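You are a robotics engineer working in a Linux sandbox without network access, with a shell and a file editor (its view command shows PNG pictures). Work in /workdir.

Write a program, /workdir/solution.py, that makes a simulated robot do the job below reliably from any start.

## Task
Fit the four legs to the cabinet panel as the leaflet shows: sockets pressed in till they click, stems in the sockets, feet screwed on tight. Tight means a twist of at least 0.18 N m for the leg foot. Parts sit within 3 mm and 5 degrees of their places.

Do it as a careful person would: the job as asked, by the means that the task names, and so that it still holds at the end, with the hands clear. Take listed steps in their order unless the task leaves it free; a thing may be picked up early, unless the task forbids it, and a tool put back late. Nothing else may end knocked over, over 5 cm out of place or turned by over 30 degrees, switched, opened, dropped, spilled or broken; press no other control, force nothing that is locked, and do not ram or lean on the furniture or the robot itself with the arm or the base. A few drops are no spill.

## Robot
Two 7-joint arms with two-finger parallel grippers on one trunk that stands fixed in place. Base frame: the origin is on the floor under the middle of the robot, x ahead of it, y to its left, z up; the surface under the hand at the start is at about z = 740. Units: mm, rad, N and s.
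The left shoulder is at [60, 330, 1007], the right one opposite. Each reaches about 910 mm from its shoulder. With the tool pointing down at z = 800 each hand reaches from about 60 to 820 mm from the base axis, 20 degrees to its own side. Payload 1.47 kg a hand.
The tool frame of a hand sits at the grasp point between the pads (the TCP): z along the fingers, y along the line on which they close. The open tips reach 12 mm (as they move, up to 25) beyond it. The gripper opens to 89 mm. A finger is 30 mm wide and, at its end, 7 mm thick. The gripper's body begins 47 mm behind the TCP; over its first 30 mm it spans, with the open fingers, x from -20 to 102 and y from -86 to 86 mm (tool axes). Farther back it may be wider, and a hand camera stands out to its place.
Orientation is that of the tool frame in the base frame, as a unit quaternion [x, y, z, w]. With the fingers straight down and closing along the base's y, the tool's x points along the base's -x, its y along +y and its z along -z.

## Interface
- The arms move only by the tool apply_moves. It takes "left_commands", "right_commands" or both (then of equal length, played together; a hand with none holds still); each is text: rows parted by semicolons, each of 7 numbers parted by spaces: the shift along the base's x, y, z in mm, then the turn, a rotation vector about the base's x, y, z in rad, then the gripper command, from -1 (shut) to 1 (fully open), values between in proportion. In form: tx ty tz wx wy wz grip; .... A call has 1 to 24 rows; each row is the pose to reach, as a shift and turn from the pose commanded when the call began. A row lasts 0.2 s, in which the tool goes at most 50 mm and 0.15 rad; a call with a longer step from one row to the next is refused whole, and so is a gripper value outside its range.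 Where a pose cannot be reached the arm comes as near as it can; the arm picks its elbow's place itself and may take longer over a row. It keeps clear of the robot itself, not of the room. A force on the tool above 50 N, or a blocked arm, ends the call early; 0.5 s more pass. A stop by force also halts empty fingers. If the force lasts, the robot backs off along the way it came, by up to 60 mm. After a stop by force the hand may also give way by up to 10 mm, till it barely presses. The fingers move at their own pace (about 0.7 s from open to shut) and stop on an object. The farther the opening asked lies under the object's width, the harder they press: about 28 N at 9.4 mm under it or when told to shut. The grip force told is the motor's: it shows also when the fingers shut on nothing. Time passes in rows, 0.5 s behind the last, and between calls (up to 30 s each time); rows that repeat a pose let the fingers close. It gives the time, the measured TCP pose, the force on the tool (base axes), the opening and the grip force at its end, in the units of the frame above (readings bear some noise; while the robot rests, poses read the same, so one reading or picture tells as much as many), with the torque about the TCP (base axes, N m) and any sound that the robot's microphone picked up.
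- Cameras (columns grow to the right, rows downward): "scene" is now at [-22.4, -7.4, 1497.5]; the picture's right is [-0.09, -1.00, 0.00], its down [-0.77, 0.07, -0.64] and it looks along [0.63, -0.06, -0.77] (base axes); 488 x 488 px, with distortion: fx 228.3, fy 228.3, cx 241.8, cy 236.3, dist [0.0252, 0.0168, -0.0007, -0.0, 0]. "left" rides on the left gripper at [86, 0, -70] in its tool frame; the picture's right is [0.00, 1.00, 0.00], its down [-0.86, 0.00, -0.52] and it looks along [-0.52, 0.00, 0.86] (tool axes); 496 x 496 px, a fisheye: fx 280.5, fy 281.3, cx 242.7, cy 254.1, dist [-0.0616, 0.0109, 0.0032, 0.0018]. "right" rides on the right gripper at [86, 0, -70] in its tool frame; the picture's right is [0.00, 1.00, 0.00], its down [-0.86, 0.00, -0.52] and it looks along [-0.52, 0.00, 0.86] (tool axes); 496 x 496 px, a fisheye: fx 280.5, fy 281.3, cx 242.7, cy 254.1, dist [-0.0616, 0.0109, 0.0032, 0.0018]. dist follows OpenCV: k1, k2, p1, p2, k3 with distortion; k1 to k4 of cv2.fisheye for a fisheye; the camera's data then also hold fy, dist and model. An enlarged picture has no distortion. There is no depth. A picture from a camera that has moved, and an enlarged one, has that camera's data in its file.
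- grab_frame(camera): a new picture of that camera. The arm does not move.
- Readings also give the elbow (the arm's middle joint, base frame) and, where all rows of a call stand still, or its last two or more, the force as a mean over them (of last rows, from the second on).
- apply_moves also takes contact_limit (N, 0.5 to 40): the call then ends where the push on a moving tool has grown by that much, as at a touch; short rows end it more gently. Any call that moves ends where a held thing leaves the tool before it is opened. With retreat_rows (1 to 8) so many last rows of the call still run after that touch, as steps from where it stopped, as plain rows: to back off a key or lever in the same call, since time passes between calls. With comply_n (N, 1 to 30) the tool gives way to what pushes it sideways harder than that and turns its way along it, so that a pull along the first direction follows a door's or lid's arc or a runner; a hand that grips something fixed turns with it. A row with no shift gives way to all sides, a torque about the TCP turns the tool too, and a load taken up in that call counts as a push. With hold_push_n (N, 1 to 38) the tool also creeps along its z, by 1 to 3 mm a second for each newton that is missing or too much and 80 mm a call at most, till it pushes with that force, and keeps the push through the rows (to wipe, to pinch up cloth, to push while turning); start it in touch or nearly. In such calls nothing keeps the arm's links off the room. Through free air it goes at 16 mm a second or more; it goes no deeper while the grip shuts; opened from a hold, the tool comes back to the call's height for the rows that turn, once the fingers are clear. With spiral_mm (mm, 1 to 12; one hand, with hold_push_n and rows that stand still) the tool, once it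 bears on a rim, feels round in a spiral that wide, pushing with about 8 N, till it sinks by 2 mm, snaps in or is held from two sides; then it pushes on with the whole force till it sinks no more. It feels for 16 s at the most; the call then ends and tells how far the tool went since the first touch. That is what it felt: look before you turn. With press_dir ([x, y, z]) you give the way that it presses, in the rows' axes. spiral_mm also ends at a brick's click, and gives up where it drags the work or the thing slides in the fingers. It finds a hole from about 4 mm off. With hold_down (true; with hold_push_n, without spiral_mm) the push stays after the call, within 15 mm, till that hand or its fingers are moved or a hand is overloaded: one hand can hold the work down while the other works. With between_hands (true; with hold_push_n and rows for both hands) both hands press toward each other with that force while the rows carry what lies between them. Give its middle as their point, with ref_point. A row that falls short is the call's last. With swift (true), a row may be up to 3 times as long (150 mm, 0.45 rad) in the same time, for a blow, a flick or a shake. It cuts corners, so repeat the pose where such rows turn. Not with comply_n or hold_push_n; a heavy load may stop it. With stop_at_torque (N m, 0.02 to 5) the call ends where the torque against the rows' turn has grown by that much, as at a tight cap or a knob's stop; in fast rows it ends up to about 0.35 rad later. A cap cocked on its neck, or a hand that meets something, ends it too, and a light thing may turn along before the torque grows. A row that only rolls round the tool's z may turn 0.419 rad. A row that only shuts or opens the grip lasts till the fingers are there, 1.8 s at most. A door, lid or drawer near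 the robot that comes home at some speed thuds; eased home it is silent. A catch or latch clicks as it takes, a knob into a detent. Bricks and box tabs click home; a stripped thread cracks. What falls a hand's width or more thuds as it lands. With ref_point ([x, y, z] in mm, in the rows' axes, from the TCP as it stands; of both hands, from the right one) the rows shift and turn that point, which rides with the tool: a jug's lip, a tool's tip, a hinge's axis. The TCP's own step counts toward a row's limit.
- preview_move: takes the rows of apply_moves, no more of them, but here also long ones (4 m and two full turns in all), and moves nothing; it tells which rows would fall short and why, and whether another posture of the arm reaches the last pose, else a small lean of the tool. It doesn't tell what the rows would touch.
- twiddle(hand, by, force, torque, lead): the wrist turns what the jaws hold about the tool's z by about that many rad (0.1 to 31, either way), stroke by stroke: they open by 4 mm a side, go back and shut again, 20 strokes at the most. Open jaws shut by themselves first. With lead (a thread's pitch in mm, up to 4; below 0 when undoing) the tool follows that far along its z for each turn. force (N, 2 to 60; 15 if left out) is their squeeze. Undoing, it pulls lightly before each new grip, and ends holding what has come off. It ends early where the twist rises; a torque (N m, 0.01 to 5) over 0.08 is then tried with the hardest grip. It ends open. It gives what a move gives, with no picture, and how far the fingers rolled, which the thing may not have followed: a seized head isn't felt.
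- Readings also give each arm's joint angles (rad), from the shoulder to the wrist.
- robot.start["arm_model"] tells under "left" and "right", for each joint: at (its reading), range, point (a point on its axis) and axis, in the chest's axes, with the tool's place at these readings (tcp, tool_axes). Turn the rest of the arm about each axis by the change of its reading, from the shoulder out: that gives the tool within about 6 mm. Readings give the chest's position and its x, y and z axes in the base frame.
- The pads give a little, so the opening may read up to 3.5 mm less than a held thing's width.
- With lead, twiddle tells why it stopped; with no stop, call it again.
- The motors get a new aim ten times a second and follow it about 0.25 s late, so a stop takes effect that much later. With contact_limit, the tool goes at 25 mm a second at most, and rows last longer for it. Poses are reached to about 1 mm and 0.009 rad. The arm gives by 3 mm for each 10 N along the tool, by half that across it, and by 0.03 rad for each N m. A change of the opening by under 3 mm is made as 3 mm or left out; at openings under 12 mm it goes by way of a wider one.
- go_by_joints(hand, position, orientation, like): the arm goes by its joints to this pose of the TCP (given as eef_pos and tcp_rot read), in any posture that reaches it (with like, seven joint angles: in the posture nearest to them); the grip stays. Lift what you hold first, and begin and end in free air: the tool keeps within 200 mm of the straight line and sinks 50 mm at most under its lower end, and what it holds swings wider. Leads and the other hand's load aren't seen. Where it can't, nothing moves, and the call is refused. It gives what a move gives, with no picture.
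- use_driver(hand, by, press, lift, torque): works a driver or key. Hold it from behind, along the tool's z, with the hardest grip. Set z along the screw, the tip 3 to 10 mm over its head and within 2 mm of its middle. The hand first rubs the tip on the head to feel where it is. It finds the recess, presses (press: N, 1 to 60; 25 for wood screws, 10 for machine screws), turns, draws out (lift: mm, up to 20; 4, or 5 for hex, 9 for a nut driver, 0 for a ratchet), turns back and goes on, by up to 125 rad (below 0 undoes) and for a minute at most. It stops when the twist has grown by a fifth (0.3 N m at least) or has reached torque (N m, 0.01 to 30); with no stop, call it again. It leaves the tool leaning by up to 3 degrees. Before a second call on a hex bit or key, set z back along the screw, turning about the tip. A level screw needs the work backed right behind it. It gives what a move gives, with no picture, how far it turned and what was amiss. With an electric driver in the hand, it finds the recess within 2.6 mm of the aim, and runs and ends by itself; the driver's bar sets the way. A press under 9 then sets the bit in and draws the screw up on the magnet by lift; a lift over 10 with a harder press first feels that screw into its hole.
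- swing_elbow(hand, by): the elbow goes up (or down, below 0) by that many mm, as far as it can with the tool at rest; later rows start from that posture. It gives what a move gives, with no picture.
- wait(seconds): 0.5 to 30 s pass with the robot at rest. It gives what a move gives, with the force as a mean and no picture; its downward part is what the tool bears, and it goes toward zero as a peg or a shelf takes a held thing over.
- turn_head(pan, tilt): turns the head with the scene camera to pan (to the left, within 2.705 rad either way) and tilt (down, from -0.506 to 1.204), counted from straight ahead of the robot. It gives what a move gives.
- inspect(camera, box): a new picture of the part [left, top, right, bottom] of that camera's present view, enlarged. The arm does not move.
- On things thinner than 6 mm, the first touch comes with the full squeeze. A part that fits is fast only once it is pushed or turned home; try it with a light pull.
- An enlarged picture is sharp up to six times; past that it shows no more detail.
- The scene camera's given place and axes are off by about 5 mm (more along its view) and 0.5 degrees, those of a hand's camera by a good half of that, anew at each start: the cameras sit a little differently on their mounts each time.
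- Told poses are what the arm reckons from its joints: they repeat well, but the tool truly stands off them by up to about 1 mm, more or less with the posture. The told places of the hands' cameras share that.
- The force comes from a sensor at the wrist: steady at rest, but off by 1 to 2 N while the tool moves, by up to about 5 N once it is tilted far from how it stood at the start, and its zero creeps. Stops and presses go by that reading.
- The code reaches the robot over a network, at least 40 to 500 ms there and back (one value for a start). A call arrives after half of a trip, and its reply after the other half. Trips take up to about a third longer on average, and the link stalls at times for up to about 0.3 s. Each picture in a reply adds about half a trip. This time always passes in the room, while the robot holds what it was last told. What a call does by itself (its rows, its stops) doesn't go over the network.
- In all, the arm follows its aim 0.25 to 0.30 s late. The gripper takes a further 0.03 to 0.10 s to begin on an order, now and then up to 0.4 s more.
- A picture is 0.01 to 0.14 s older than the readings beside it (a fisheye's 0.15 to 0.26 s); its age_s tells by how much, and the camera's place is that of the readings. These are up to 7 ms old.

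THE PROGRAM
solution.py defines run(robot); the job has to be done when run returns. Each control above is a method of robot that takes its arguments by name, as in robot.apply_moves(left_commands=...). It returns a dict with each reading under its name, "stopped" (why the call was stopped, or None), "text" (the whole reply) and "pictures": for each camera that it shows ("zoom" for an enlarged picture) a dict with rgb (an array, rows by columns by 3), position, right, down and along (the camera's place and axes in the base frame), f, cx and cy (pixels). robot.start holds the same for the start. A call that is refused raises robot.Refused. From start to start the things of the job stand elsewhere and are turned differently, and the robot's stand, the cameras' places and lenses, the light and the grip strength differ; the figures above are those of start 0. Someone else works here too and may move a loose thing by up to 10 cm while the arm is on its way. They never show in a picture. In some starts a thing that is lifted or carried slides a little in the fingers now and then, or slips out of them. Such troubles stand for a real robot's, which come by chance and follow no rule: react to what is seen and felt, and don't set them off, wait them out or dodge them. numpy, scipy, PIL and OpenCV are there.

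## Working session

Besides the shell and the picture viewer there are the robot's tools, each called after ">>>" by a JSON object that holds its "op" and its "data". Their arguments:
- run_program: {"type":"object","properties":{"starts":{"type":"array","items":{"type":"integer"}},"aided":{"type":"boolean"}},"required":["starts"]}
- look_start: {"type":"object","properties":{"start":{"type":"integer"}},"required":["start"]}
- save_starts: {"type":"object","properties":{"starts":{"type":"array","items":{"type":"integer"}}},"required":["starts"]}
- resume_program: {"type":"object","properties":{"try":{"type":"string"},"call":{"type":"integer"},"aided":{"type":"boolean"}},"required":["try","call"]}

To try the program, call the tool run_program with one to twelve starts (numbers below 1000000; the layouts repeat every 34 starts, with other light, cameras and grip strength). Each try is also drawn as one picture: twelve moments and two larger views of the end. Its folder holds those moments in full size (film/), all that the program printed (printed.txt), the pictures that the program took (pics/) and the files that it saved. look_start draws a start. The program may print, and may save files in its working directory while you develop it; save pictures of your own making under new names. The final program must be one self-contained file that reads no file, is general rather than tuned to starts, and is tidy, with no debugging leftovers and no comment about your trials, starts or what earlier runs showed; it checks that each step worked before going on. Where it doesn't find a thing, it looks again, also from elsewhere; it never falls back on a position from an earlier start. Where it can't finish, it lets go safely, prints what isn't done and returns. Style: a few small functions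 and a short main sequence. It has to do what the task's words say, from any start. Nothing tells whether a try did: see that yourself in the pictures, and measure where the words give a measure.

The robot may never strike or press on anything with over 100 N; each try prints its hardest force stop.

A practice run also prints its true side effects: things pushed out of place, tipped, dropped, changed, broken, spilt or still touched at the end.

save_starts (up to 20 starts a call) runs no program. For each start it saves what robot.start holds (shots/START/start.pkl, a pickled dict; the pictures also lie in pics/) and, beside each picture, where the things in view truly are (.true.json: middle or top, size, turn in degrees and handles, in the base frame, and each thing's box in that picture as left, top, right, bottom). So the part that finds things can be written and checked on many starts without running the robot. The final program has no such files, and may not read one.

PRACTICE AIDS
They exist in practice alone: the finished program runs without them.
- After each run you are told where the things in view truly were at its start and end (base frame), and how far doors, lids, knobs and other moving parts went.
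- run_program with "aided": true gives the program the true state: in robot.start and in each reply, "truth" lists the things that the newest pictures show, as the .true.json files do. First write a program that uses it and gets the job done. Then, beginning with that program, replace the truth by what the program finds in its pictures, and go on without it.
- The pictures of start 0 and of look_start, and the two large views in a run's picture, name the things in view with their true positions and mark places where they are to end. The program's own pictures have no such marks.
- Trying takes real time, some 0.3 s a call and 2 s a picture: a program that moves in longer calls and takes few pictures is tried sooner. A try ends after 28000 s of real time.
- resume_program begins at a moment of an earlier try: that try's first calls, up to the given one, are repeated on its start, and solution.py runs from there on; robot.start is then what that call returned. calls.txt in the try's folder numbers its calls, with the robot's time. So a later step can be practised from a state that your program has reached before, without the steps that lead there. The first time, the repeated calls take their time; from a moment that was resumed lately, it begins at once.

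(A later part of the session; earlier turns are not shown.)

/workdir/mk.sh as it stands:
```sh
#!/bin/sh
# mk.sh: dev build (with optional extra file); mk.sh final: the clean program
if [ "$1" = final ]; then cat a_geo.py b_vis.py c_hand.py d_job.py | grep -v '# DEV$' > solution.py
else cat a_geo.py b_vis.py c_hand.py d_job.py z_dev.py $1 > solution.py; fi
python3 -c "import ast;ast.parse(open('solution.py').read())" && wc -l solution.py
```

```bash
cd /workdir && cat b_vis.py
```

```text
# ---------------------------------------------------------------- cameras

class View:
    """A pinhole picture with the pose of its camera."""

    def __init__(self, image, pose, focus, centre):
        self.image, self.pose, self.focus, self.centre = image, pose, focus, np.array(centre)

    def pixels(self, points):
        points = local(self.pose, points)
        return self.centre + self.focus * points[..., :2] / np.maximum(points[..., 2:], 1.0)

    def on_level(self, pixels, z):
        flat = (np.asarray(pixels, float) - self.centre) / self.focus
        ray = flat @ self.pose[:3, :2].T + self.pose[:3, 2]
        return self.pose[:3, 3] + ray * (z - self.pose[2, 3]) / np.minimum(ray[..., 2:], -1e-3)

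    def inset(self, pixels):
        """How far pixels lie inside the picture's border."""
        return np.minimum(pixels, np.array(self.image.shape[1::-1]) - 1 - pixels).min(-1)

    def sample(self, pixels):
        pixels = pixels.astype(np.float32)
        return cv2.remap(self.image, pixels[..., 0], pixels[..., 1], cv2.INTER_LINEAR)

    def grid(self):
        return np.dstack(np.indices(self.image.shape[:2])[::-1])

    def from_above(self, middle, half, step):
        """The same picture as if the camera looked straight down at a rectangle round middle."""
        eye = self.pose[:3, 3]
        size = (2 * np.array(half) / step).astype(int)
        centre = (size - 1) / 2 + (middle[:2] - eye[:2]) / step
        axes = np.array([[0.0, -1, 0], [-1, 0, 0], [0, 0, -1]])
        flat = View(np.zeros(size), frame(eye, axes), (eye[2] - middle[2]) / step, centre[::-1])
        flat.image = self.sample(self.pixels(flat.on_level(flat.grid(), middle[2])))
        return flat


def camera_pose(picture):
    axes = np.array([picture["right"], picture["down"], picture["along"]]).T
    return frame(picture["position"], Rotation.from_matrix(axes).as_matrix())


class Camera:
    def __init__(self, robot, name):
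        self.robot, self.name, self.lens = robot, name, robot.start["pictures"][name]
        self.mount_error = np.eye(4)

    def raw_pixels(self, pose, points):
        """Where points show in the camera's own, distorted picture."""
        points, k = local(pose, points), self.lens["dist"]
        across = np.hypot(points[:, 0], points[:, 1]) + 1e-9
        angle = np.arctan2(across, points[:, 2])
        if self.lens["model"] == "fisheye":
            radius = angle * np.polyval([k[3], k[2], k[1], k[0], 1], angle ** 2)
        else:
            radius = np.tan(np.minimum(angle, 1.0))
            radius = radius * np.polyval([k[1], k[0], 1], radius ** 2)
        return [self.lens["cx"], self.lens["cy"]] + self.lens["f"] * points[:, :2] * (radius / across)[:, None]

    def picture(self, pose, points):
        """An enlarged picture that holds the points."""
        size = len(self.lens["rgb"])
        pixels = np.clip(self.raw_pixels(pose @ self.mount_error, points), 0, size - 1)
        middle, half = (pixels.max(0) + pixels.min(0)) / 2, max(np.ptp(pixels, axis=0).max() / 2, size / 12)
        corners = [int(edge) for edge in np.clip(np.r_[middle - half, middle + half], 0, size - 1)]
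        shot = self.robot.inspect(camera=self.name, box=corners)["pictures"]["zoom"]
        return View(shot["rgb"].astype(np.float32), camera_pose(shot) @ self.mount_error, shot["f"], [shot["cx"], shot["cy"]])


# ---------------------------------------------------------------- the panel's holes

def holes_in(view, middle, half, step):
    """Centres and radii (x, y, r) of the round dark spots on the panel's level."""
    flat = view.from_above(middle, half, step)
    grey = cv2.GaussianBlur(flat.image.mean(2), (0, 0), 0.7)
    white = cv2.morphologyEx(grey, cv2.MORPH_CLOSE, np.ones((2 * int(14 / step) + 1,) * 2, np.uint8))
    dark = (grey < 0.74 * white) & (white > 0.75 * np.percentile(white, 95))
    found = []
    for contour in cv2.findContours(dark.astype(np.uint8), cv2.RETR_LIST, cv2.CHAIN_APPROX_NONE)[0]:
        if len(contour) * step > 15:
            points = flat.on_level(contour[:, 0], PANEL)[:, :2]
            x, y, _ = np.linalg.lstsq(np.c_[2 * points, np.ones(len(points))], (points ** 2).sum(1), rcond=None)[0]
            radii = np.hypot(*(points - [x, y]).T)
            if radii.std() < 0.1 + 0.45 * step + 0.02 * radii.mean() and 3 < radii.mean() < 12:
                found.append([x, y, radii.mean()])
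    return np.array(found).reshape(-1, 3)


def panel_from(spots):
    """The panel's pose, if enough of the spots lie as its holes do."""
    best, most = None, 6
    for (a, b), (c, d) in product(permutations(spots[spots[:, 2] > 7, :2], 2), combinations(CORNERS, 2)):
        axes = about_z(heading(b - a) - heading(d - c))
        pose = frame([*(a + b) / 2, PANEL] - axes @ (c + d) / 2, axes)
        count = (cdist(place(pose, HOLES)[:, :2], spots[:, :2]).min(1) < 9).sum()
        if count > most and axes[0, 0] > 0:
            best, most = pose, count
    return best


def match_holes(spots, panel):
    """The spots that are holes of the panel, on its level, and those holes' numbers."""
    holes = place(panel, HOLES)[:, :2]
    shifts = [spot - hole for spot in spots[spots[:, 2] > 7, :2] for hole in holes[::3] if np.hypot(*(spot - hole)) < 40]
    if not shifts:
        return np.zeros((0, 3)), np.zeros(0, int)
    apart = cdist(spots[:, :2] - np.median(shifts, axis=0), holes)
    near = apart.min(1) < 7
    return np.c_[spots[near, :2], np.full(near.sum(), PANEL)], apart.argmin(1)[near]


def calibrate(camera, views, panel, leeway, step):
    """Finds how a camera sits off its told pose from the panel's holes; returns the panel's pose, refined within leeway."""
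    sightings = [(view, *match_holes(holes_in(view, panel[:3, 3], (150, 220), step), panel)) for view in views]
    if sum(len(numbers) for _, _, numbers in sightings) < 3 + 3 * len(views):
        raise Trouble(f"the {camera.name} camera sees too few of the panel's holes")

    def poses(values):
        return frame(values[:3], turn(values[3:6])), panel @ frame([*values[6:8], 0], about_z(values[8]))

    def misses(values):
        error, moved = poses(values)
        apart = [View(None, view.pose @ error, view.focus, view.centre).on_level(view.pixels(spots), PANEL) - place(moved, HOLES[numbers])
                 for view, spots, numbers in sightings]
        return np.r_[np.vstack(apart).ravel() / step, values / [8, 8, 8, 0.012, 0.012, 0.012, leeway, leeway, leeway / 300]]

    fit = least_squares(misses, np.zeros(9), loss="soft_l1", x_scale="jac")
    log("calibrate", camera.name, [len(n) for _, _, n in sightings], fit.x[:3], np.degrees(fit.x[3:6]), poses(fit.x)[1][:3, 3], "rms %.2f" % (step * fit.fun[:-9].std()))  # DEV
    error, moved = poses(fit.x)
    camera.mount_error = camera.mount_error @ error
    return moved


# ---------------------------------------------------------------- fitting an outline

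def hull_of(view, points):
    """The points that outline a convex body in a picture, and their pixels."""
    pixels = view.pixels(points)
    order = cv2.convexHull(pixels.astype(np.float32), clockwise=False, returnPoints=False)[:, 0]
    return points[order], pixels[order]


def outward(corners):
    """The normals and lengths of a polygon's sides."""
    along = np.roll(corners, -1, 0) - corners
    length = np.linalg.norm(along, axis=1) + 1e-9
    return np.c_[along[:, 1], -along[:, 0]] / length[:, None], length


def within(corners, pixels, margin):
    normals = outward(corners)[0]
    return (pixels @ normals.T - (corners * normals).sum(1)).max(1) < margin


def silhouette(view, bodies, covers, spacing=4.0):
    """Points along the visible outline of convex bodies, and their outward normals in the picture."""
    hulls = [hull_of(view, body) for body in [*bodies, *covers]]
    found = []
    for points, corners in hulls[:len(bodies)]:
        normals, length = outward(corners)
        ends = np.cumsum(length)
        at = np.arange(spacing / 2, ends[-1], spacing)
        edge = np.searchsorted(ends, at)
        back = ((ends[edge] - at) / length[edge])[:, None]
        samples = points[edge] * back + np.roll(points, -1, 0)[edge] * (1 - back)
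        pixels = view.pixels(samples)
        hidden = [within(other, pixels, 1.5) for _, other in hulls if other is not corners]
        found.append(np.c_[samples, normals[edge]][~np.any([view.inset(pixels) < 4, *hidden], axis=0)])
    return np.hsplit(np.vstack(found), [3])


def edges_near(view, pixels, normals, reach):
    """How far along each normal the likeliest edge lies (pixels), and its contrast."""
    steps = np.arange(-np.ceil(reach) - 2, np.ceil(reach) + 2.1, 0.5)
    sideways = normals[:, None, ::-1] * [1, -1]
    line = pixels[:, None] + normals[:, None] * steps[:, None]
    colour = sum(view.sample(line + sideways * k) for k in (-1.5, 0, 1.5)) / 3 + 20
    slope, between = colour[:, 4:] - colour[:, :-4], colour[:, 2:-2]
    tint = slope - slope.mean(2, keepdims=True) * between / between.mean(2, keepdims=True)
    contrast = np.hypot(slope.mean(2), 2.5 * np.linalg.norm(tint, axis=2)) / np.median(between.mean(2), axis=1, keepdims=True)
    steps = steps[2:-2]
    peak = (contrast[:, 1:-1] >= contrast[:, :-2]) & (contrast[:, 1:-1] > contrast[:, 2:])
    best = (contrast[:, 1:-1] * peak * np.exp(-(steps[1:-1] / reach) ** 2)).argmax(1) + 1
    before, top, after = (contrast[np.arange(len(best)), best + k] for k in (-1, 0, 1))
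    return steps[best] + np.clip(0.25 * (before - after) / np.minimum(before + after - 2 * top, -1e-6), -0.25, 0.25), top


def fit_outline(view, part, freedom, covers=(), reach=5.0, axes=np.eye(3)):
    """Moves a part onto the edges in a picture; freedom is its leeway along the axes (mm) and about them (rad).

    Returns the moved part and the share of its outline that lies on an edge."""
    freedom, total = np.array(freedom) + 1e-6, np.zeros(6)
    scale = view.focus / max(local(view.pose, part.middle)[2], 50)
    for window in np.geomspace(reach * scale, 2.5, 9):
        points, normals = silhouette(view, part.bodies, covers)
        if len(points) < 12:
            return part, 0.0
        pixels, middle = view.pixels(points), part.middle
        miss, contrast = edges_near(view, pixels, normals, window)
        moves = [*axes.T, *(np.cross(axis, points - middle) for axis in axes.T)]
        slopes = np.array([((view.pixels(points + 0.01 * move) - pixels) * normals).sum(1) * 100 for move in moves]).T
        step = np.zeros(6)
        for spread in (window / 2, window / 4, window / 4, window / 4):
            weight = np.minimum(contrast / 0.2, 1) / (1 + ((miss - slopes @ step) / spread) ** 2) ** 2 / spread ** 2 / 4
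            step = np.linalg.solve(slopes.T * weight @ slopes + np.diag(freedom ** -2), slopes.T * weight @ miss - total / freedom ** 2)
        total += step
        part = Part(part.kind, frame(middle + axes @ step[:3], turn(axes @ step[3:])) @ frame(-middle) @ part.pose)
    return part, np.mean((np.abs(miss - slopes @ step) < 0.7 + 0.2 * scale) & (contrast > 0.06))


def best_fit(view, part, shifts, freedom, covers, reach, axes=np.eye(3)):
    """The best of the fits that begin at each of the shifts and, for a stem, at each turn of its hexagon."""
    part, share = max((fit_outline(view, Part(part.kind, frame(shift) @ part.pose), freedom, covers, reach, axes) for shift in shifts),
                      key=lambda fit: fit[1])
    turned = [Part(part.kind, part.pose @ frame(rotation=about_z(angle))) for angle in (0.26, 0.52, 0.79) if part.kind == "stem"]
    return max([(part, share)] + [fit_outline(view, other, freedom, covers, 2, axes) for other in turned], key=lambda fit: fit[1])


# ---------------------------------------------------------------- finding the loose parts

STEP = 1.25  # mm a pixel in a plan of the bench
RESTS = [("socket", 0, range(0, 180, 15)), ("stem", 0, [0]), ("foot", 0, [0]),
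         ("socket", 180, range(0, 180, 15)), ("stem", 90, range(0, 360, 15)), ("foot", 180, [0])]
LEVEL = [10, 10, 0, 0, 0, 0.2]  # the leeway of a part that rests on something level


def beyond_panel(panel, point):
    """How far outside the panel's edge a point lies."""
    return (np.abs(local(panel, point)[:2]) - SLAB[-1, :2]).max()


def in_front(view, part, panel, others):
    """The bodies that may hide some of a part."""
    bodies = [body for other in others if other is not part for body in other.bodies]
    bodies += [place(panel, SLAB)] * int(beyond_panel(panel, part.middle) > 0)
    away = np.linalg.norm([point[:2] - view.pose[:2, 3] for point in [part.middle] + [body.mean(0) for body in bodies]], axis=1)
    return [body for body, distance in zip(bodies, away[1:]) if distance < away[0]]


def paint(view, bodies, grow=0):
    mask = np.zeros(view.image.shape[:2], np.uint8)
    for body in bodies:
        cv2.fillConvexPoly(mask, np.round(hull_of(view, body)[1] * 16).astype(np.int32), 1, shift=4)
    return cv2.dilate(mask, np.ones((2 * grow + 1,) * 2, np.uint8)) > 0


def mosaic(views, panel):
    """Pictures from one place joined into a plan of the bench, in which wood is grey of level 100."""
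    bench = place(panel, BENCH)
    total, weights = 0.0, 1e-6
    for view in views:
        plan = view.from_above(bench.mean(0), np.ptp(bench, axis=0)[:2] / 2 + 15, STEP)
        weight = np.maximum(view.inset(view.pixels(plan.on_level(plan.grid(), TABLE))), 0)[..., None]
        colours = plan.image[(weight[..., 0] > 0) & paint(plan, [bench])] + 4
        tint = colours[:, 2] / colours[:, 0]
        wood = np.median(colours[tint < 1.15 * np.percentile(tint, 20)], axis=0)
        total, weights = total + weight * (plan.image + 4) * 100 / wood, weights + weight
    plan.image = np.where(weights > 1e-3, total / weights, 100).astype(np.float32)
    return plan


def not_wood(plan):
    """Where a plan is off the wood's colour, and its brightness."""
    colour = cv2.GaussianBlur(plan.image, (0, 0), 0.8)
    light = colour.mean(2)
    return (colour[..., 2] > 1.14 * colour[..., 0]) | (light < 42), light


def plastic_in(plan, pale):
    """How much each pixel speaks for a part; where pale things are behind it, a part is the darker."""
    foreign, light = not_wood(plan)
    white = cv2.morphologyEx(light, cv2.MORPH_CLOSE, np.ones((75, 75), np.uint8))
    return np.where(foreign & (light < np.where(pale, 0.85 * white, 135)), 1.0, np.where(pale, -0.3, -2.0))


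def resting(kind, axes, pixel, view, panel):
    """A part with these axes at rest on the bench or the panel, with its middle at a pixel."""
    middle = axes[:, 2] * HEIGHT[kind] / 2
    rise = middle[2] - (np.vstack(SHAPES[kind]) @ axes[2]).min()
    level = PANEL if beyond_panel(panel, view.on_level(pixel, PANEL + rise)) < -12 else TABLE
    return Part(kind, frame(view.on_level(pixel, level + rise) - middle, axes))


def best_match(plan, panel, evidence, spot, kind, tip, yaws):
    """The part, tipped and turned so (degrees), that covers a spot and most of the evidence round it."""
    half, matches = int(max(HEIGHT[kind], 60) / STEP), []
    window = View(np.zeros((2 * half + 1,) * 2), plan.pose, plan.focus, plan.centre - spot + half)
    around = cv2.getRectSubPix(evidence.astype(np.float32), (4 * half + 1,) * 2, tuple(map(float, spot)))
    for yaw in yaws:
        axes = about_z(np.radians(yaw)) @ turn([np.radians(tip), 0, 0])
        stencil = paint(window, resting(kind, axes, spot, plan, panel).bodies).astype(np.float32)
        _, gain, _, at = cv2.minMaxLoc(cv2.matchTemplate(around, stencil, cv2.TM_CCORR) * stencil[::-1, ::-1])
        matches.append((gain, resting(kind, axes, spot + at - half, plan, panel)))
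    return max(matches, key=lambda match: match[0])


def find_leaflet(plan, panel):
    foreign, light = not_wood(plan)
    evidence = np.where(foreign, light > 75, -1) * (paint(plan, [place(panel, BENCH)]) & ~paint(plan, [place(panel, SLAB)]))
    leaflet = best_match(plan, panel, evidence, plan.pixels(place(panel, [300, 0, 100])), "leaflet", 25, range(60, 121, 4))[1]
    return fit_outline(plan, leaflet, LEVEL, reach=10)[0]


def part_at(plan, panel, evidence, spot, others):
    """The part that best explains the plastic at a spot, or None."""
    matches = [best_match(plan, panel, evidence, spot, *rest) for rest in RESTS]
    best, least = None, 250
    for gain, guess in matches:
        if gain > max(0.6 * max(match[0] for match in matches), least):
            part, share = fit_outline(plan, guess, LEVEL, in_front(plan, guess, panel, others))
            score = evidence[paint(plan, part.bodies)].sum() * share ** 2
            if share > 0.6 and score > least:
                best, least = part, score
                part.note = f"{score:.0f}/{share:.2f}"  # DEV
    return best


def find_parts(plan, panel, leaflet, known):
    """Explains the plastic in a plan by further parts, from the camera outward."""
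    evidence = plastic_in(plan, paint(plan, [place(panel, SLAB), *leaflet.bodies], 2)) * paint(plan, [place(panel, BENCH)])
    evidence[paint(plan, [body for part in known for body in part.bodies], 2)] = 0
    untried = (cv2.blur(1.0 * (evidence > 0), (15, 15)) > 0.9) & ~paint(plan, leaflet.bodies)
    grid, found = plan.grid(), []
    while untried.any():
        spot = grid[untried][np.linalg.norm(grid[untried] - plan.centre, axis=1).argmin()]
        untried[untried] = np.linalg.norm(grid[untried] - spot, axis=1) > 15 / STEP
        part = part_at(plan, panel, evidence, spot, known + found)
        if part:
            found.append(part)
            evidence[paint(plan, part.bodies)] = 0
            untried &= ~paint(plan, part.bodies, 4)
    return found
```

```bash
cd /workdir && cat c_hand.py
```

```text
# ---------------------------------------------------------------- a hand

TIP = 24.0  # how far the fingertips reach beyond the TCP
BODY = [box([-40, -86, -130], [40, 86, -47]), box([0, -30, -130], [110, 30, -47]), box([-55, -55, -300], [55, 55, -130])]


def fingers(opening):
    """The fingers and their links as boxes in the tool's frame."""
    return [box([-half, side * opening / 2, low], [half, side * (opening / 2 + thick), high])
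            for half, thick, low, high in ((15, 13, -15, TIP), (19, 42, -47, -15)) for side in (1, -1)]


class Hand:
    def __init__(self, robot, name):
        self.robot, self.name, self.side = robot, name, 1 if name == "left" else -1
        self.reading, self.opening = robot.start, 89.0
        self.shoulder = np.add(robot.start["chest position"], robot.start["arm_model"][name]["point"][0])
        self.camera = Camera(robot, name)
        self.camera_seat = np.linalg.inv(self.pose) @ camera_pose(self.camera.lens)
        self.load = None  # the held part, in the tool's frame

    def read(self, what):
        return np.array(self.reading[f"{self.name}_{what}"])

    @property
    def pose(self):
        return frame(self.read("eef_pos"), Rotation.from_quat(self.read("tcp_rot")).as_matrix())

    @property
    def held(self):
        return Part(self.load.kind, self.pose @ self.load.pose)

    @property
    def roll(self):
        """The last joint's angle, counted about the tool's z."""
        return -self.side * self.read("joint angles")[6]

    def roll_at(self, pose):
        """About the roll that a pose needs."""
        return -heading(-local(pose, self.shoulder))

    def slack(self, pose):
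        """How much of the arm's length a pose leaves to spare."""
        x, y, z = local(pose, self.shoulder)
        return 648.8 - np.hypot(np.hypot(x, y) - 76, z + 247)

    def reaches(self, pose):
        return min(self.slack(pose), self.slack(raised(pose, 60))) > 12 and abs(self.roll_at(pose)) < 2.3

    def within_reach(self, pose):
        """The pose, leaned away from the shoulder as far as the arm's length calls for."""
        away = np.cross(pose[:3, 3] - self.shoulder, UP)
        leaned = [frame(pose[:3, 3], turn(away / np.linalg.norm(away) * lean) @ pose[:3, :3]) for lean in np.arange(0, 0.7, 0.01)]
        return max(leaned, key=lambda option: min(self.slack(option), 10))

    def play(self, poses, **options):
        """Goes through the poses, a row each; tells whether nothing stopped it."""
        base, grip = self.pose, np.clip(self.opening / 44.5 - 1, -1, 1)
        for first in range(0, len(poses), 24):
            rows = [[*(pose - base)[:3, 3], *Rotation.from_matrix(pose[:3, :3] @ base[:3, :3].T).as_rotvec(), grip]
                    for pose in poses[first:first + 24]]
            text = ";".join(" ".join(f"{value:.4f}" for value in row) for row in rows)
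            self.reading = self.robot.apply_moves(**{self.name + "_commands": text}, **options)
            show(self, f"play {len(rows)} {options or ''}", quiet=not options)  # DEV
            if self.reading["stopped"]:
                return False
            base = poses[first + len(rows) - 1]
        return True

    def path(self, start, goal):
        """Rows that ease from start to goal, rolling the way that the last joint allows."""
        shift, change = (goal - start)[:3, 3], start[:3, :3].T @ goal[:3, :3]
        roll = np.arctan2(change[1, 0] - change[0, 1], change[0, 0] + change[1, 1])
        swing = Rotation.from_matrix(change @ about_z(-roll)).as_rotvec()
        if abs(roll) > 0.5:
            wanted = self.roll_at(goal) - self.roll
            roll = wanted + wrap(roll - wanted)
        rows = max(np.linalg.norm(shift) / (36 if self.load else 48), (np.linalg.norm(swing) + abs(roll)) / 0.145)
        count = int(rows) + 2 if rows > 0.1 else 1
        steps = np.minimum(np.minimum(np.arange(1, count + 1), np.arange(count, 0, -1)), 2)
        return [frame(start[:3, 3] + shift * s, start[:3, :3] @ turn(swing * s) @ about_z(roll * s)) for s in np.cumsum(steps) / steps.sum()]

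    def move(self, *stops):
        """Goes by straight lines through free air."""
        stops = [self.pose, *stops]
        if not self.play([row for start, goal in zip(stops, stops[1:]) for row in self.path(start, goal)]):
            raise Trouble(f"the {self.name} hand was stopped: {self.reading['stopped']}")
        if np.abs((self.pose - stops[-1]) * [60, 60, 60, 1]).max() > 12:
            raise Trouble(f"the {self.name} hand fell short of its aim")

    def travel(self, goal, height):
        """Goes up to a height, across and down to the goal."""
        self.move(*(self.within_reach(raised(pose, max(height - pose[2, 3], 0))) for pose in (self.pose, goal)), goal)

    def settle(self, goal):
        """Goes to a pose and makes good what is left of the way."""
        self.move(goal)
        self.move(goal)

    def grip(self, opening):
        self.opening = opening
        self.play([self.pose])

    def holds(self, kind):
        return self.read("grip_force") > 8 and -6 < self.read("finger_gap") - WIDTH[kind] < 3

    def press(self, force, seconds, **options):
        """Pushes along the fingers, giving way sideways."""
        return self.play([self.pose] * round(seconds * 5), hold_push_n=force, **(options or {"comply_n": 1.5}))

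    def spin(self, angle, step, **options):
        """Turns about the tool's z, by step a row at the most."""
        angles = np.linspace(0, angle, int(abs(angle) / step) + 2)[1:]
        return self.play([self.pose @ frame(rotation=about_z(each)) for each in angles], **options)

    def look(self, points):
        self.reading = self.robot.wait(seconds=0.8)
        return self.camera.picture(self.pose @ self.camera_seat, points)

    def park(self):
        """Goes out to the side, clear of the bench and of the scene camera's view."""
        aside = frame([200, 620 * self.side, 1030], tool_axes(2.2 * self.side))
        if np.linalg.norm((self.pose - aside)[:3, 3]) > 30:
            self.travel(aside, 960)
```

```bash
cd /workdir && cat d_job.py z_dev.py
```

```text
# ---------------------------------------------------------------- what is known of the bench

class Bench:
    def __init__(self, robot):
        self.hands = [Hand(robot, "left"), Hand(robot, "right")]
        self.scene = Camera(robot, "scene")
        self.eye = camera_pose(self.scene.lens)
        self.panel, self.leaflet, self.loose = None, None, []
        self.legs = [{} for _ in CORNERS]

    @property
    def fitted(self):
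        return [part for leg in self.legs for part in leg.values()]

    def lacking(self, kind):
        return [corner for corner, leg in enumerate(self.legs) if kind not in leg]

    def seat(self, corner, kind):
        """Where a part of that kind belongs."""
        return self.panel @ frame(CORNERS[corner] + UP * SEAT[kind], about_z(np.pi / 2))

    def park(self, but=None):
        for hand in self.hands:
            if hand is not but:
                hand.park()

    def travel(self, hand, goal):
        """Takes a hand and what it holds over everything on the bench to a pose."""
        self.park(but=hand)
        tallest = max([TABLE + HEIGHT["stem"]] + [np.vstack(part.bodies)[:, 2].max() for part in self.loose + self.fitted])
        hanging = max(np.vstack(hand.load.bodies)[:, 2].max() if hand.load else 0, TIP + 6)
        hand.travel(goal, tallest + hanging + 15)

    def clearance(self, pose, opening, ignored=None):
        """The least room between a hand at a pose and the things on the bench."""
        boxes = fingers(opening) + BODY
        balls = np.vstack([part.balls for part in self.loose + self.fitted + [self.leaflet] if part is not ignored])
        centres, corners = local(pose, balls[:, :3]), local(self.panel, place(pose, np.vstack(boxes)))
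        return min([(distance_to(each, centres) - balls[:, 3]).min() for each in boxes] + [distance_to(each, corners).min() for each in FIXTURE])


def find_panel(bench):
    """Looks for the panel's holes where the head points, then to both sides; returns the picture that shows them."""
    ahead = bench.eye[:3, 3] + bench.eye[:3, 2] * 640 / bench.eye[0, 2]
    for x, y in ((0, 0), (0, 200), (0, -200), (120, 0), (0, 400), (0, -400)):
        middle = np.array([ahead[0] + x, ahead[1] + y, PANEL])
        view = bench.scene.picture(bench.eye, middle + box([-180, -260, 0], [180, 260, 0]))
        bench.panel = panel_from(holes_in(view, middle, (200, 280), 0.8))
        if bench.panel is not None:
            return view
    raise Trouble("the panel was not found")


def calibrate_hand(bench, hand):
    """Views the nearer holes from four sides; returns the panel's pose as this hand finds it."""
    own = place(bench.panel, CORNERS[CORNERS[:, 1] * hand.side > 0])
    middle, views = own.mean(0) - [40, 0, 0], []
    for around, height in ((1.0, 180), (2.4, 110), (3.8, 180), (5.2, 180)):
        axes = tool_axes(heading(middle - hand.shoulder) + hand.side * around)
        bench.travel(hand, hand.within_reach(frame(middle + UP * height, axes)))
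        views.append(hand.look(np.vstack([box(corner - [30, 50, 0], corner + [30, 50, 0]) for corner in own])))
    return calibrate(hand.camera, views, bench.panel, 30, 0.35)


def take_bearings(bench):
    """Finds the panel, and how each of the three cameras truly sits."""
    bench.park()
    view = find_panel(bench)
    left, right = [calibrate_hand(bench, hand) for hand in bench.hands]
    bench.panel = frame((left + right)[:3, 3] / 2, about_z(heading((left + right)[:3, 0])))
    calibrate(bench.scene, [view], bench.panel, 0.01, 0.8)


def survey(bench):
    """Finds the leaflet and the loose parts with the scene camera."""
    bench.park()
    thirds = [place(bench.panel, box([-215, y - 220, -30], [340, y + 220, 70])) for y in (-410, 0, 410)]
    plan = mosaic([bench.scene.picture(bench.eye, third) for third in thirds], bench.panel)
    bench.leaflet = bench.leaflet or find_leaflet(plan, bench.panel)
    bench.loose = find_parts(plan, bench.panel, bench.leaflet, bench.fitted)
    log_survey(bench, plan)  # DEV


def search(bench, kind):
    """Looks down on the bench with the hands' cameras for a part that the scene camera does not show."""
    for x, y in product((-120, 60), (0, -330, 330)):
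        middle = place(bench.panel, [x, y, -30])
        hand = min(bench.hands, key=lambda each: np.linalg.norm(middle - each.shoulder))
        bench.travel(hand, hand.within_reach(frame(middle + [-60, 0, 330], tool_axes(np.pi))))
        plan = mosaic([hand.look(middle + box([-130, -230, 0], [160, 230, 0]))], bench.panel)
        bench.loose += find_parts(plan, bench.panel, bench.leaflet, bench.fitted + bench.loose)
        log_survey(bench, plan)  # DEV
        if any(part.kind == kind for part in bench.loose):
            return
    raise Trouble(f"no further {kind} was found")


# ---------------------------------------------------------------- choosing a move

def opening_for(kind):
    return WIDTH[kind] + 22


def grip_on(part, yaw, pitch):
    """The tool's pose for a grip; yaw counts from the part's own."""
    rise = FINGERTIPS[part.kind] + TIP * np.cos(pitch) + 15 * np.sin(pitch)
    return frame(part.pose[:3, 3] + UP * rise, tool_axes(part.yaw + yaw, pitch))


def best_grip(bench, hand, part, for_fitting):
    """Cost, yaw and pitch of the roomiest grip in reach, or None. To be fitted, a part is taken from straight above."""
    yaws = (-np.pi / 2, np.pi / 2) if for_fitting and part.kind == "socket" else np.arange(24) * np.pi / 12
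    grips = []
    for yaw, pitch in product(yaws, [0.0] if for_fitting else np.arange(0, 1.0, 0.12)):
        pose = grip_on(part, yaw, pitch)
        if hand.reaches(pose):
            room = bench.clearance(pose, opening_for(part.kind), part)
            if room > 2:
                grips.append((10 * pitch + abs(hand.roll_at(pose)) - min(room, 15), yaw, pitch))
    return min(grips, default=None)


def corners_for(bench, hand, kind):
    """The corners lacking that kind which a hand can work at; first those that the other one is farthest from."""
    def slacks(corner):
        pose = frame(bench.seat(corner, "foot")[:3, 3] + UP * 45, tool_axes(0))
        return hand.slack(pose), max(each.slack(pose) for each in bench.hands if each is not hand)

    return sorted((corner for corner in bench.lacking(kind) if slacks(corner)[0] > min(slacks(corner)[1], 20)), key=lambda corner: slacks(corner)[1])


def choose_move(bench, kind):
    """Hand, part, grip and corner to go on with. The corner is None where a part first has to be set down elsewhere."""
    parts = [part for part in bench.loose if part.kind == kind and part.upright]
    for for_fitting in (True, False):
        hands = [hand for hand in bench.hands if corners_for(bench, hand, kind) or not for_fitting]
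        moves = [(hand, part, grip) for hand, part in product(hands, parts) if (grip := best_grip(bench, hand, part, for_fitting))]
        if moves:
            choice = [hand for hand, _, _ in moves].count
            hand, part, grip = min(moves, key=lambda move: (choice(move[0]) * for_fitting, move[2][0]))
            return hand, part, grip[1:], corners_for(bench, hand, kind)[0] if for_fitting else None
    raise Trouble(f"no {kind} can be gripped")


def free_spots(bench, hand, taker):
    """Level places to set a part down on, the best first: roomy, and within reach of both hands."""
    others = np.array([part.middle for part in bench.loose] + list(place(bench.panel, CORNERS)))[:, :2]
    spots = []
    for x, y in product(range(-160, 121, 20), range(-500, 501, 20)):
        spot = place(bench.panel, [x, y, 0])
        edge, room = beyond_panel(bench.panel, spot), np.linalg.norm(others - spot[:2], axis=1).min()
        spot[2] = PANEL if edge < 0 else TABLE
        giving, taking = (each.slack(frame(spot + UP * 130, tool_axes(0))) for each in (hand, taker))
        if not -45 < edge < 80 and room > 70 and taking > 20:
            spots.append((min(room, 110) + min(giving, 20) / 2 + min(taking, 40) / 2 - np.hypot(x, y) / 20, spot))
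    return [spot for _, spot in sorted(spots, key=lambda each: -each[0])]


def resting_pose(bench, hand, taker):
    """A pose of the tool that stands the held part upright on a free spot."""
    for spot in free_spots(bench, hand, taker):
        poses = [frame(spot, about_z(yaw)) @ np.linalg.inv(hand.load.pose) for yaw in np.arange(24) * np.pi / 12]
        for pose in sorted(filter(hand.reaches, poses), key=lambda each: abs(hand.roll_at(each))):
            if bench.clearance(raised(pose, 10), opening_for(hand.load.kind)) > 10:
                return pose
    raise Trouble("there is no free spot to set a part down")


# ---------------------------------------------------------------- taking and setting down

def hand_covers(hand):
    """What a hand hides from its own camera."""
    return [place(hand.pose, finger) for finger in fingers(hand.read("finger_gap"))]


def look_closely(bench, hand, part):
    """Measures a loose part's pose anew with the hand's camera."""
    view = hand.look(part.surroundings(25))
    covers = hand_covers(hand) + in_front(view, part, bench.panel, bench.loose + bench.fitted)
    seen, share = best_fit(view, part, [(0, 0, 0), *prism(ring(9, 4), 0)], LEVEL, covers, 6)
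    log_fit("loose", view, part, seen, share, covers)  # DEV
    if share < 0.65:
        raise Trouble(f"the {part.kind} is not where it was")
    part.pose = seen.pose


def pick_up(bench, hand, part, grip):
    hand.opening = opening_for(part.kind)
    bench.travel(hand, hand.within_reach(raised(grip_on(part, *grip), 100)))
    before = part.yaw
    look_closely(bench, hand, part)
    yaw, pitch = grip
    hand.settle(grip_on(part, yaw if part.kind == "socket" else yaw + before - part.yaw, pitch))
    hand.grip(0)
    show(hand, "gripped")  # DEV
    if not hand.holds(part.kind):
        raise Trouble(f"the grip missed the {part.kind}")
    bench.loose.remove(part)
    hand.load = Part(part.kind, np.linalg.inv(hand.pose) @ part.pose)


def measure_load(hand, view):
    """Measures how the held part lies in the fingers."""
    covers, axes = hand_covers(hand), hand.pose[:3, :3]
    seen, share = best_fit(view, hand.held, [(0, 0, 0)], [2, 2, 2, 0, 0, 0.1], covers, 3, axes)
    log_fit("held", view, hand.held, seen, share, covers)  # DEV
    if share < 0.55 or not hand.holds(seen.kind):
        raise Trouble(f"the {seen.kind} has slid in the fingers")
    hand.load.pose = np.linalg.inv(hand.pose) @ seen.pose


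def let_go(hand):
    """Opens the fingers and draws them up, clear of the part."""
    kind, hand.load = hand.load.kind, None
    hand.grip(opening_for(kind))
    hand.move(hand.within_reach(raised(hand.pose, 65)))


def set_down(bench, hand, taker):
    goal = resting_pose(bench, hand, taker)
    bench.travel(hand, raised(goal, 12))
    if hand.play([raised(goal, 12 - step) for step in range(2, 21, 2)], contact_limit=2.5) or not hand.holds(hand.load.kind):
        raise Trouble("the part did not come to stand")
    held = hand.held
    bench.loose.append(Part(held.kind, frame([*held.pose[:2, 3], (goal @ hand.load.pose)[2, 3]], about_z(held.yaw))))
    let_go(hand)


# ---------------------------------------------------------------- fitting

def measure_seat(bench, hand, view, corner):
    """The pose that the held part is to have, from the holes or the part that it goes into."""
    kind = hand.load.kind
    seat = bench.seat(corner, kind)
    if kind == "socket":
        spots, numbers = match_holes(holes_in(view, place(bench.panel, CORNERS[corner]), (30, 50), 0.2), bench.panel)
        found, shift = len(numbers) >= 2, (spots - place(bench.panel, HOLES[numbers])).sum(0) / max(len(numbers), 1)
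        log("holes", numbers, shift)  # DEV
    else:
        below = bench.legs[corner]["socket" if kind == "stem" else "stem"]
        covers = hand_covers(hand) + hand.held.bodies + [place(seat, prism(ring(23), RIM["stem"] - 35 - SEAT[kind], RIM["stem"] - SEAT[kind]))] * (kind == "foot")
        seen, share = fit_outline(view, below, [3, 3, 0, 0, 0, 0], covers, 4)
        log_fit("seat", view, below, seen, share, covers)  # DEV
        found, shift = share > 0.55, (seen.pose - seat)[:3, 3] * [1, 1, 0]
    if not found:
        raise Trouble(f"the place for the {kind} was not seen")
    return frame(shift) @ seat


def tool_over(hand, seat):
    """The pose of the tool, fingers down, that puts the held part at its seat with the wrist well within its range."""
    kind, yaw = hand.load.kind, heading(seat[:3, 3] - hand.shoulder) + np.pi
    if kind == "foot":
        yaw += 2.3
    else:
        yaw += wrap(heading(seat[:3, 0]) - heading(tool_axes(yaw) @ hand.load.pose[:3, 0]), SYMMETRY[kind])
    return frame(seat[:3, 3] - tool_axes(yaw) @ hand.load.pose[:3, 3], tool_axes(yaw))


def line_up(bench, hand, corner):
    """Brings the held part to just over its place; returns its pose when fitted."""
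    kind = hand.load.kind
    seat, rim = bench.seat(corner, kind), RIM[kind] - SEAT[kind]
    bench.travel(hand, hand.within_reach(raised(tool_over(hand, seat), rim + 50)))
    view = hand.look(np.vstack([hand.held.surroundings(8), place(seat, box([-42, -30, -SEAT[kind] * 0.4], [42, 30, rim]))]))
    measure_load(hand, view)
    seat = measure_seat(bench, hand, view, corner)
    goal = raised(tool_over(hand, seat), rim + 3)
    hand.move(hand.within_reach(raised(goal, 10)))
    hand.settle(goal)
    show(hand, "lined up")  # DEV
    return seat


def proud(hand, seat):
    """How far the held part stands above its seat."""
    return (hand.held.pose - seat)[2, 3]


def press_socket(hand, seat):
    hand.press(10, 2)
    if proud(hand, seat) > 9.3:
        hand.press(12, 1, spiral_mm=3)
    if proud(hand, seat) < 9.3:
        hand.press(38, 3)
    hand.press(1, 2.4)
    log("proud", proud(hand, seat))  # DEV
    if proud(hand, seat) > 1.5:
        raise Trouble("the socket did not click home")


def insert_stem(hand, seat):
    hand.press(8, 3)
    if proud(hand, seat) > 16:
        hand.press(10, 1, spiral_mm=3)
    if 1.5 < proud(hand, seat) < 16:
        hand.press(22, 3)
    hand.press(1, 1.4)
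    log("proud", proud(hand, seat))  # DEV
    if proud(hand, seat) > 2:
        raise Trouble("the stem did not go into its socket")


def regrip(hand):
    """Lets go of the foot, turns the wrist back and takes the foot again."""
    hand.press(1, 0.8)
    hand.grip(WIDTH["foot"] + 14)
    hand.spin(-2.85 - hand.roll, 0.41)
    hand.grip(0)


def tighten(hand, zero):
    """Turns on in small steps; tells whether the twist, read at rest, has come well over the 0.18 N m asked."""
    for _ in range(14):
        hand.spin(0.035, 0.1)
        show(hand, "tighten")  # DEV
        if hand.read("moment")[2] - zero > 0.255:
            return True
    return False


def screw_foot(hand, seat):
    zero = hand.read("moment")[2]
    hand.press(5, 1.6)
    log("proud", proud(hand, seat))  # DEV
    for _ in range(12):
        if hand.roll > 2.0:
            regrip(hand)
        met = not hand.spin(min(2.6 - hand.roll, 5.7), 0.24, hold_push_n=4, stop_at_torque=0.11)
        log("proud", proud(hand, seat))  # DEV
        if met and tighten(hand, zero):
            break
    else:
        raise Trouble("the foot did not come tight")
    if proud(hand, seat) > 2.5:
        raise Trouble("the foot jammed on its thread")


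def fit(bench, hand, corner):
    kind = hand.load.kind
    seat = line_up(bench, hand, corner)
    {"socket": press_socket, "stem": insert_stem, "foot": screw_foot}[kind](hand, seat)
    bench.legs[corner][kind] = Part(kind, seat)
    let_go(hand)


def move_one(bench, kind):
    """Fits one more part of a kind, or sets one down where the hand that has to fit it can take it."""
    if not any(part.kind == kind for part in bench.loose):
        search(bench, kind)
    hand, part, grip, corner = choose_move(bench, kind)
    log("MOVE", hand.name, kind, part.middle, np.degrees(grip), "corner", corner)  # DEV
    pick_up(bench, hand, part, grip)
    if corner is None:
        set_down(bench, hand, next(each for each in [hand, *bench.hands] if corners_for(bench, each, kind)))
    else:
        fit(bench, hand, corner)


def free_hands(bench):
    """After a trouble: stands a part that is still held on a free spot, and takes the hands up."""
    for hand in bench.hands:
        if hand.load and hand.holds(hand.load.kind):
            try:
                set_down(bench, hand, hand)
            except Trouble:
                let_go(hand)
        elif hand.opening == 0:
            hand.load = None
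            hand.grip(70)


def fit_all(bench, kind):
    """Fits the four parts of a kind, and looks at the bench anew whenever a step has not worked."""
    troubles = 0
    survey(bench)
    while bench.lacking(kind):
        try:
            move_one(bench, kind)
        except Trouble as trouble:
            log("TROUBLE", trouble)  # DEV
            troubles += 1
            free_hands(bench)
            if troubles > 3:
                raise
            survey(bench)


def run(robot):
    bench = Bench(robot)
    try:
        take_bearings(bench)
        for kind in ("socket", "stem", "foot"):
            fit_all(bench, kind)
    except Trouble as trouble:
        print(f"Not done: {trouble}. Still to fit:", ", ".join(f"{len(bench.lacking(kind))} x {kind}" for kind in SEAT))
    bench.park()
    log_end(bench)  # DEV


import pickle, time
np.set_printoptions(precision=1, suppress=True, linewidth=200, floatmode='maxprec')
T0 = time.time()
LOG = open('log.txt', 'w', buffering=1)
DEV = dict(truth=[], n=0, t=0, calls=0, data=[])
def log(*a):
    print(f"[{DEV['calls']} {DEV['t']:.0f}s {time.time() - T0:.0f}r]", *[round(float(x), 2) if isinstance(x, (float, np.floating)) else x for x in a], file=LOG)
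def show(h, tag='', quiet=False):
    r = h.reading; n = h.name
    extra = [l[:160] for l in r['text'].split('\n') if not l.startswith(('left_', 'right_', 'left j', 'right j', 'chest', 'head', 't:', 'truth'))]
    if quiet and not extra and not r['stopped']: return
    R = h.pose[:3, :3] @ np.diag([-1, 1, -1])
    log('  ', tag, n[0], r[n + '_eef_pos'], 'ypr', Rotation.from_matrix(R).as_euler('zyx', degrees=True).round(1), 'roll %.2f' % h.roll, 'F', r[n + '_contact_force'], 'M', r[n + '_moment'], 'gap', r[n + '_finger_gap'], r[n + '_grip_force'], extra or '')
def pack(v): return dict(image=np.clip(v.image, 0, 255).astype(np.uint8), pose=v.pose, focus=v.focus, centre=v.centre)
def near_truth(part):
    ts = [t for t in DEV['truth'] if part.kind in t['name'] and 'leaflet' not in t['name']]
    if not ts: return ''
    t = min(ts, key=lambda t: np.linalg.norm(part.middle - t['centre']))
    return f"err {part.middle - t['centre']} dyaw {np.degrees(wrap(part.yaw - np.radians(t['yaw']), SYMMETRY[part.kind])):.1f} truetilt {t['tilt']}"
def keep(name, **d):
    DEV['n'] += 1
    pickle.dump(dict(d, truth=DEV['truth']), open(f"d{DEV['n']:03d}_{name}.pkl", 'wb'))
def log_fit(tag, view, before, seen, share, covers):
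    keep(tag + '_' + seen.kind, view=pack(view), before=before.pose, seen=seen.pose, kind=seen.kind, covers=covers)
    log('  ', tag, DEV['n'], seen.kind, seen.middle, 'moved', seen.middle - before.middle, '%.1f' % np.degrees(wrap(seen.yaw - before.yaw, SYMMETRY[seen.kind])), 'tilt %.1f' % np.degrees(np.arccos(min(seen.pose[2, 2], 1))), 'share %.2f' % share, near_truth(seen))
def log_survey(bench, plan):
    keep('survey', view=pack(plan), panel=bench.panel, leaflet=bench.leaflet.pose, fitted=[(p.kind, p.pose) for p in bench.fitted], loose=[(p.kind, p.pose) for p in bench.loose])
    log('SURVEY', DEV['n'], len(bench.loose), 'fitted', len(bench.fitted), '; '.join(f"{p.kind[:3]}{'' if p.upright else ' FALLEN'} {p.middle.round().astype(int)} {getattr(p, 'note', '')}" for p in bench.loose))
def log_end(bench):
    bench.scene.robot.grab_frame(camera='scene')
    log('END', [(t['name'][4:], t['centre'], t['yaw'], t['tilt']) for t in DEV['truth']])
class Spy:
    def __init__(self, robot): self.robot = robot
    def __getattr__(self, name):
        f = getattr(self.robot, name)
        if name in ('start', 'Refused'): return f
        def call(**k):
            DEV['calls'] += 1
            r = f(**k)
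            DEV['t'] = r.get('t', DEV['t'])
            if r.get('pictures'): DEV['truth'] = r.get('truth', [])
            return r
        return call
real_run = run
def run(robot): real_run(Spy(robot))
```

```bash
cd /workdir && ./mk.sh && ls shots/0 shots/0/pics && head -c 1500 shots/0/pics/*scene*.true.json; cat dat.py
```

```text
1052 solution.py
shots/0:
pics
start.pkl

shots/0/pics:
000_left.json
000_left.png
000_left.true.json
000_right.json
000_right.png
000_right.true.json
000_scene.json
000_scene.png
000_scene.true.json
{"time_s": 0.0, "things": [{"name": "leg stem", "centre": [723.0, -472.0, 790.0], "size": [34.0, 34.0, 100.0], "yaw": -67.0, "tilt": 0, "foot_top_z": [740.0, 840.0], "box": [321, 207, 330, 215]}, {"name": "leg stem", "centre": [459.0, -544.0, 790.0], "size": [34.0, 34.0, 100.0], "yaw": -87.0, "tilt": 0, "foot_top_z": [740.0, 840.0], "box": [359, 239, 378, 260]}, {"name": "leg stem", "centre": [767.0, -230.0, 790.0], "size": [34.0, 34.0, 100.0], "yaw": -145.0, "tilt": 0, "foot_top_z": [740.0, 840.0], "box": [269, 192, 278, 210]}, {"name": "leg stem", "centre": [520.0, -342.0, 790.0], "size": [34.0, 34.0, 100.0], "yaw": 154.0, "tilt": 0, "foot_top_z": [740.0, 840.0], "box": [306, 231, 318, 251]}, {"name": "leg socket", "centre": [519.0, 245.0, 757.0], "size": [72.0, 46.0, 35.0], "yaw": 4.0, "tilt": 0, "foot_top_z": [740.0, 775.0], "box": [159, 250, 172, 266]}, {"name": "leg foot", "centre": [447.0, -42.0, 755.0], "size": [52.0, 52.0, 30.0], "yaw": -111.0, "tilt": 0, "foot_top_z": [740.0, 770.0], "box": [232, 259, 246, 273]}, {"name": "leg socket", "centre": [542.0, 443.0, 757.0], "size": [72.0, 46.0, 35.0], "yaw": 104.0, "tilt": 0, "foot_top_z": [740.0, 775.0], "box": [106, 249, 126, 263]}, {"name": "leg foot", "centre": [437.0, -449.0, 755.0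], "size": [52.0, 52.0, 30.0], "yaw": -90.0, "tilt": 0, "foot_top_z": [740.0, 770.0], "box": [336, 254, 351, 268]}, {"name": "leg socket", "centre": [639.0, 227.0, 757.0], "size": [72.0, 46.0, 35.0], "yaw": 3.0, "tilt": 0, "foot_top_z": [74import pickle, glob, numpy as np
from PIL import Image
np.set_printoptions(precision=2, suppress=True, linewidth=200)
STARTS=[0,2,4,5,7,9,10,11,15,16,19]
def data(s): return pickle.load(open(f'runs/00{7 if s==0 else 8}_start{s}/data.pkl','rb'))
def save(n,im): Image.fromarray(np.clip(im,0,255).astype(np.uint8)).save(n)
```

>>> {"op": "run_program", "data": {"starts": [0], "aided": true}}

```text
start 0: the program crashed; ended at 137 s after 77 calls; force stops 0; side effects: none; picture: runs/016_start0/film.png
truly, at the start (base frame, mm): leg stem middle [723.0, -472.0, 790.0], turned -67.0 degrees; leg stem middle [459.0, -544.0, 790.0], turned -87.0 degrees; leg stem middle [767.0, -230.0, 790.0], turned -145.0 degrees; leg stem middle [520.0, -342.0, 790.0], turned 154.0 degrees; leg socket middle [519.0, 245.0, 757.0], turned 4.0 degrees; leg foot middle [447.0, -42.0, 755.0], turned -111.0 degrees; leg socket middle [542.0, 443.0, 757.0], turned 104.0 degrees; leg foot middle [437.0, -449.0, 755.0], turned -90.0 degrees; leg socket middle [639.0, 227.0, 757.0], turned 3.0 degrees; leg foot middle [646.0, -327.0, 755.0], turned 157.0 degrees; leg socket middle [516.0, 329.0, 757.0], turned 35.0 degrees; leg foot middle [736.0, -343.0, 755.0], turned 78.0 degrees
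truly, at the end (base frame, mm): leg stem middle [723.0, -472.0, 790.0], turned -67.0 degrees; leg stem middle [459.0, -544.0, 790.0], turned -87.0 degrees; leg stem middle [767.0, -230.0, 790.0], turned -145.0 degrees; leg stem middle [520.0, -342.0, 790.0], turned 154.0 degrees; leg socket middle [612.0, -19.0, 787.0], turned -18.0 degrees; leg foot middle [447.0, -42.0, 755.0], turned -111.0 degrees; leg socket middle [690.0, 90.0, 778.0], turned 90.0 degrees; leg foot middle [437.0, -449.0, 755.0], turned -90.0 degrees; leg socket middle [639.0, 227.0, 757.0], turned 3.0 degrees; leg foot middle [646.0, -327.0, 755.0], turned 157.0 degrees; leg socket middle [540.0, 90.0, 778.0], turned 90.0 degrees; leg foot middle [736.0, -343.0, 755.0], turned 78.0 degrees; cabinet leg leaflet middle [941.0, -76.0, 873.0], turned -96.0 degrees
Not done: the left hand fell short of its aim. Still to fit: 2 x socket, 4 x stem, 4 x foot
Traceback (most recent call last):
  File "solution.py", line 1052, in run
    def run(robot): real_run(Spy(robot))
                    ~~~~~~~~^^^^^^^^^^^^
  File "solution.py", line 1004, in run
    bench.park()
    ~~~~~~~~~~^^
  File "solution.py", line 632, in park
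    hand.park()
    ~~~~~~~~~^^
  File "solution.py", line 605, in park
    self.travel(aside, 960)
    ~~~~~~~~~~~^^^^^^^^^^^^
  File "solution.py", line 574, in travel
    self.move(*(self.within_reach(raised(pose, max(height - pose[2, 3], 0))) for pose in (self.pose, goal)), goal)
    ~~~~~~~~~^^^^^^^^^^^^^^^^^^^^^^^^^^^^^^^^^^^^^^^^^^^^^^^^^^^^^^^^^^^^^^^^^^^^^^^^^^^^^^^^^^^^^^^^^^^^^^^^^^^^^
  File "solution.py", line 570, in move
    raise Trouble(f"the {self.name} hand fell short of its aim")
<run_path>.Trouble: the left hand fell short of its aim
```

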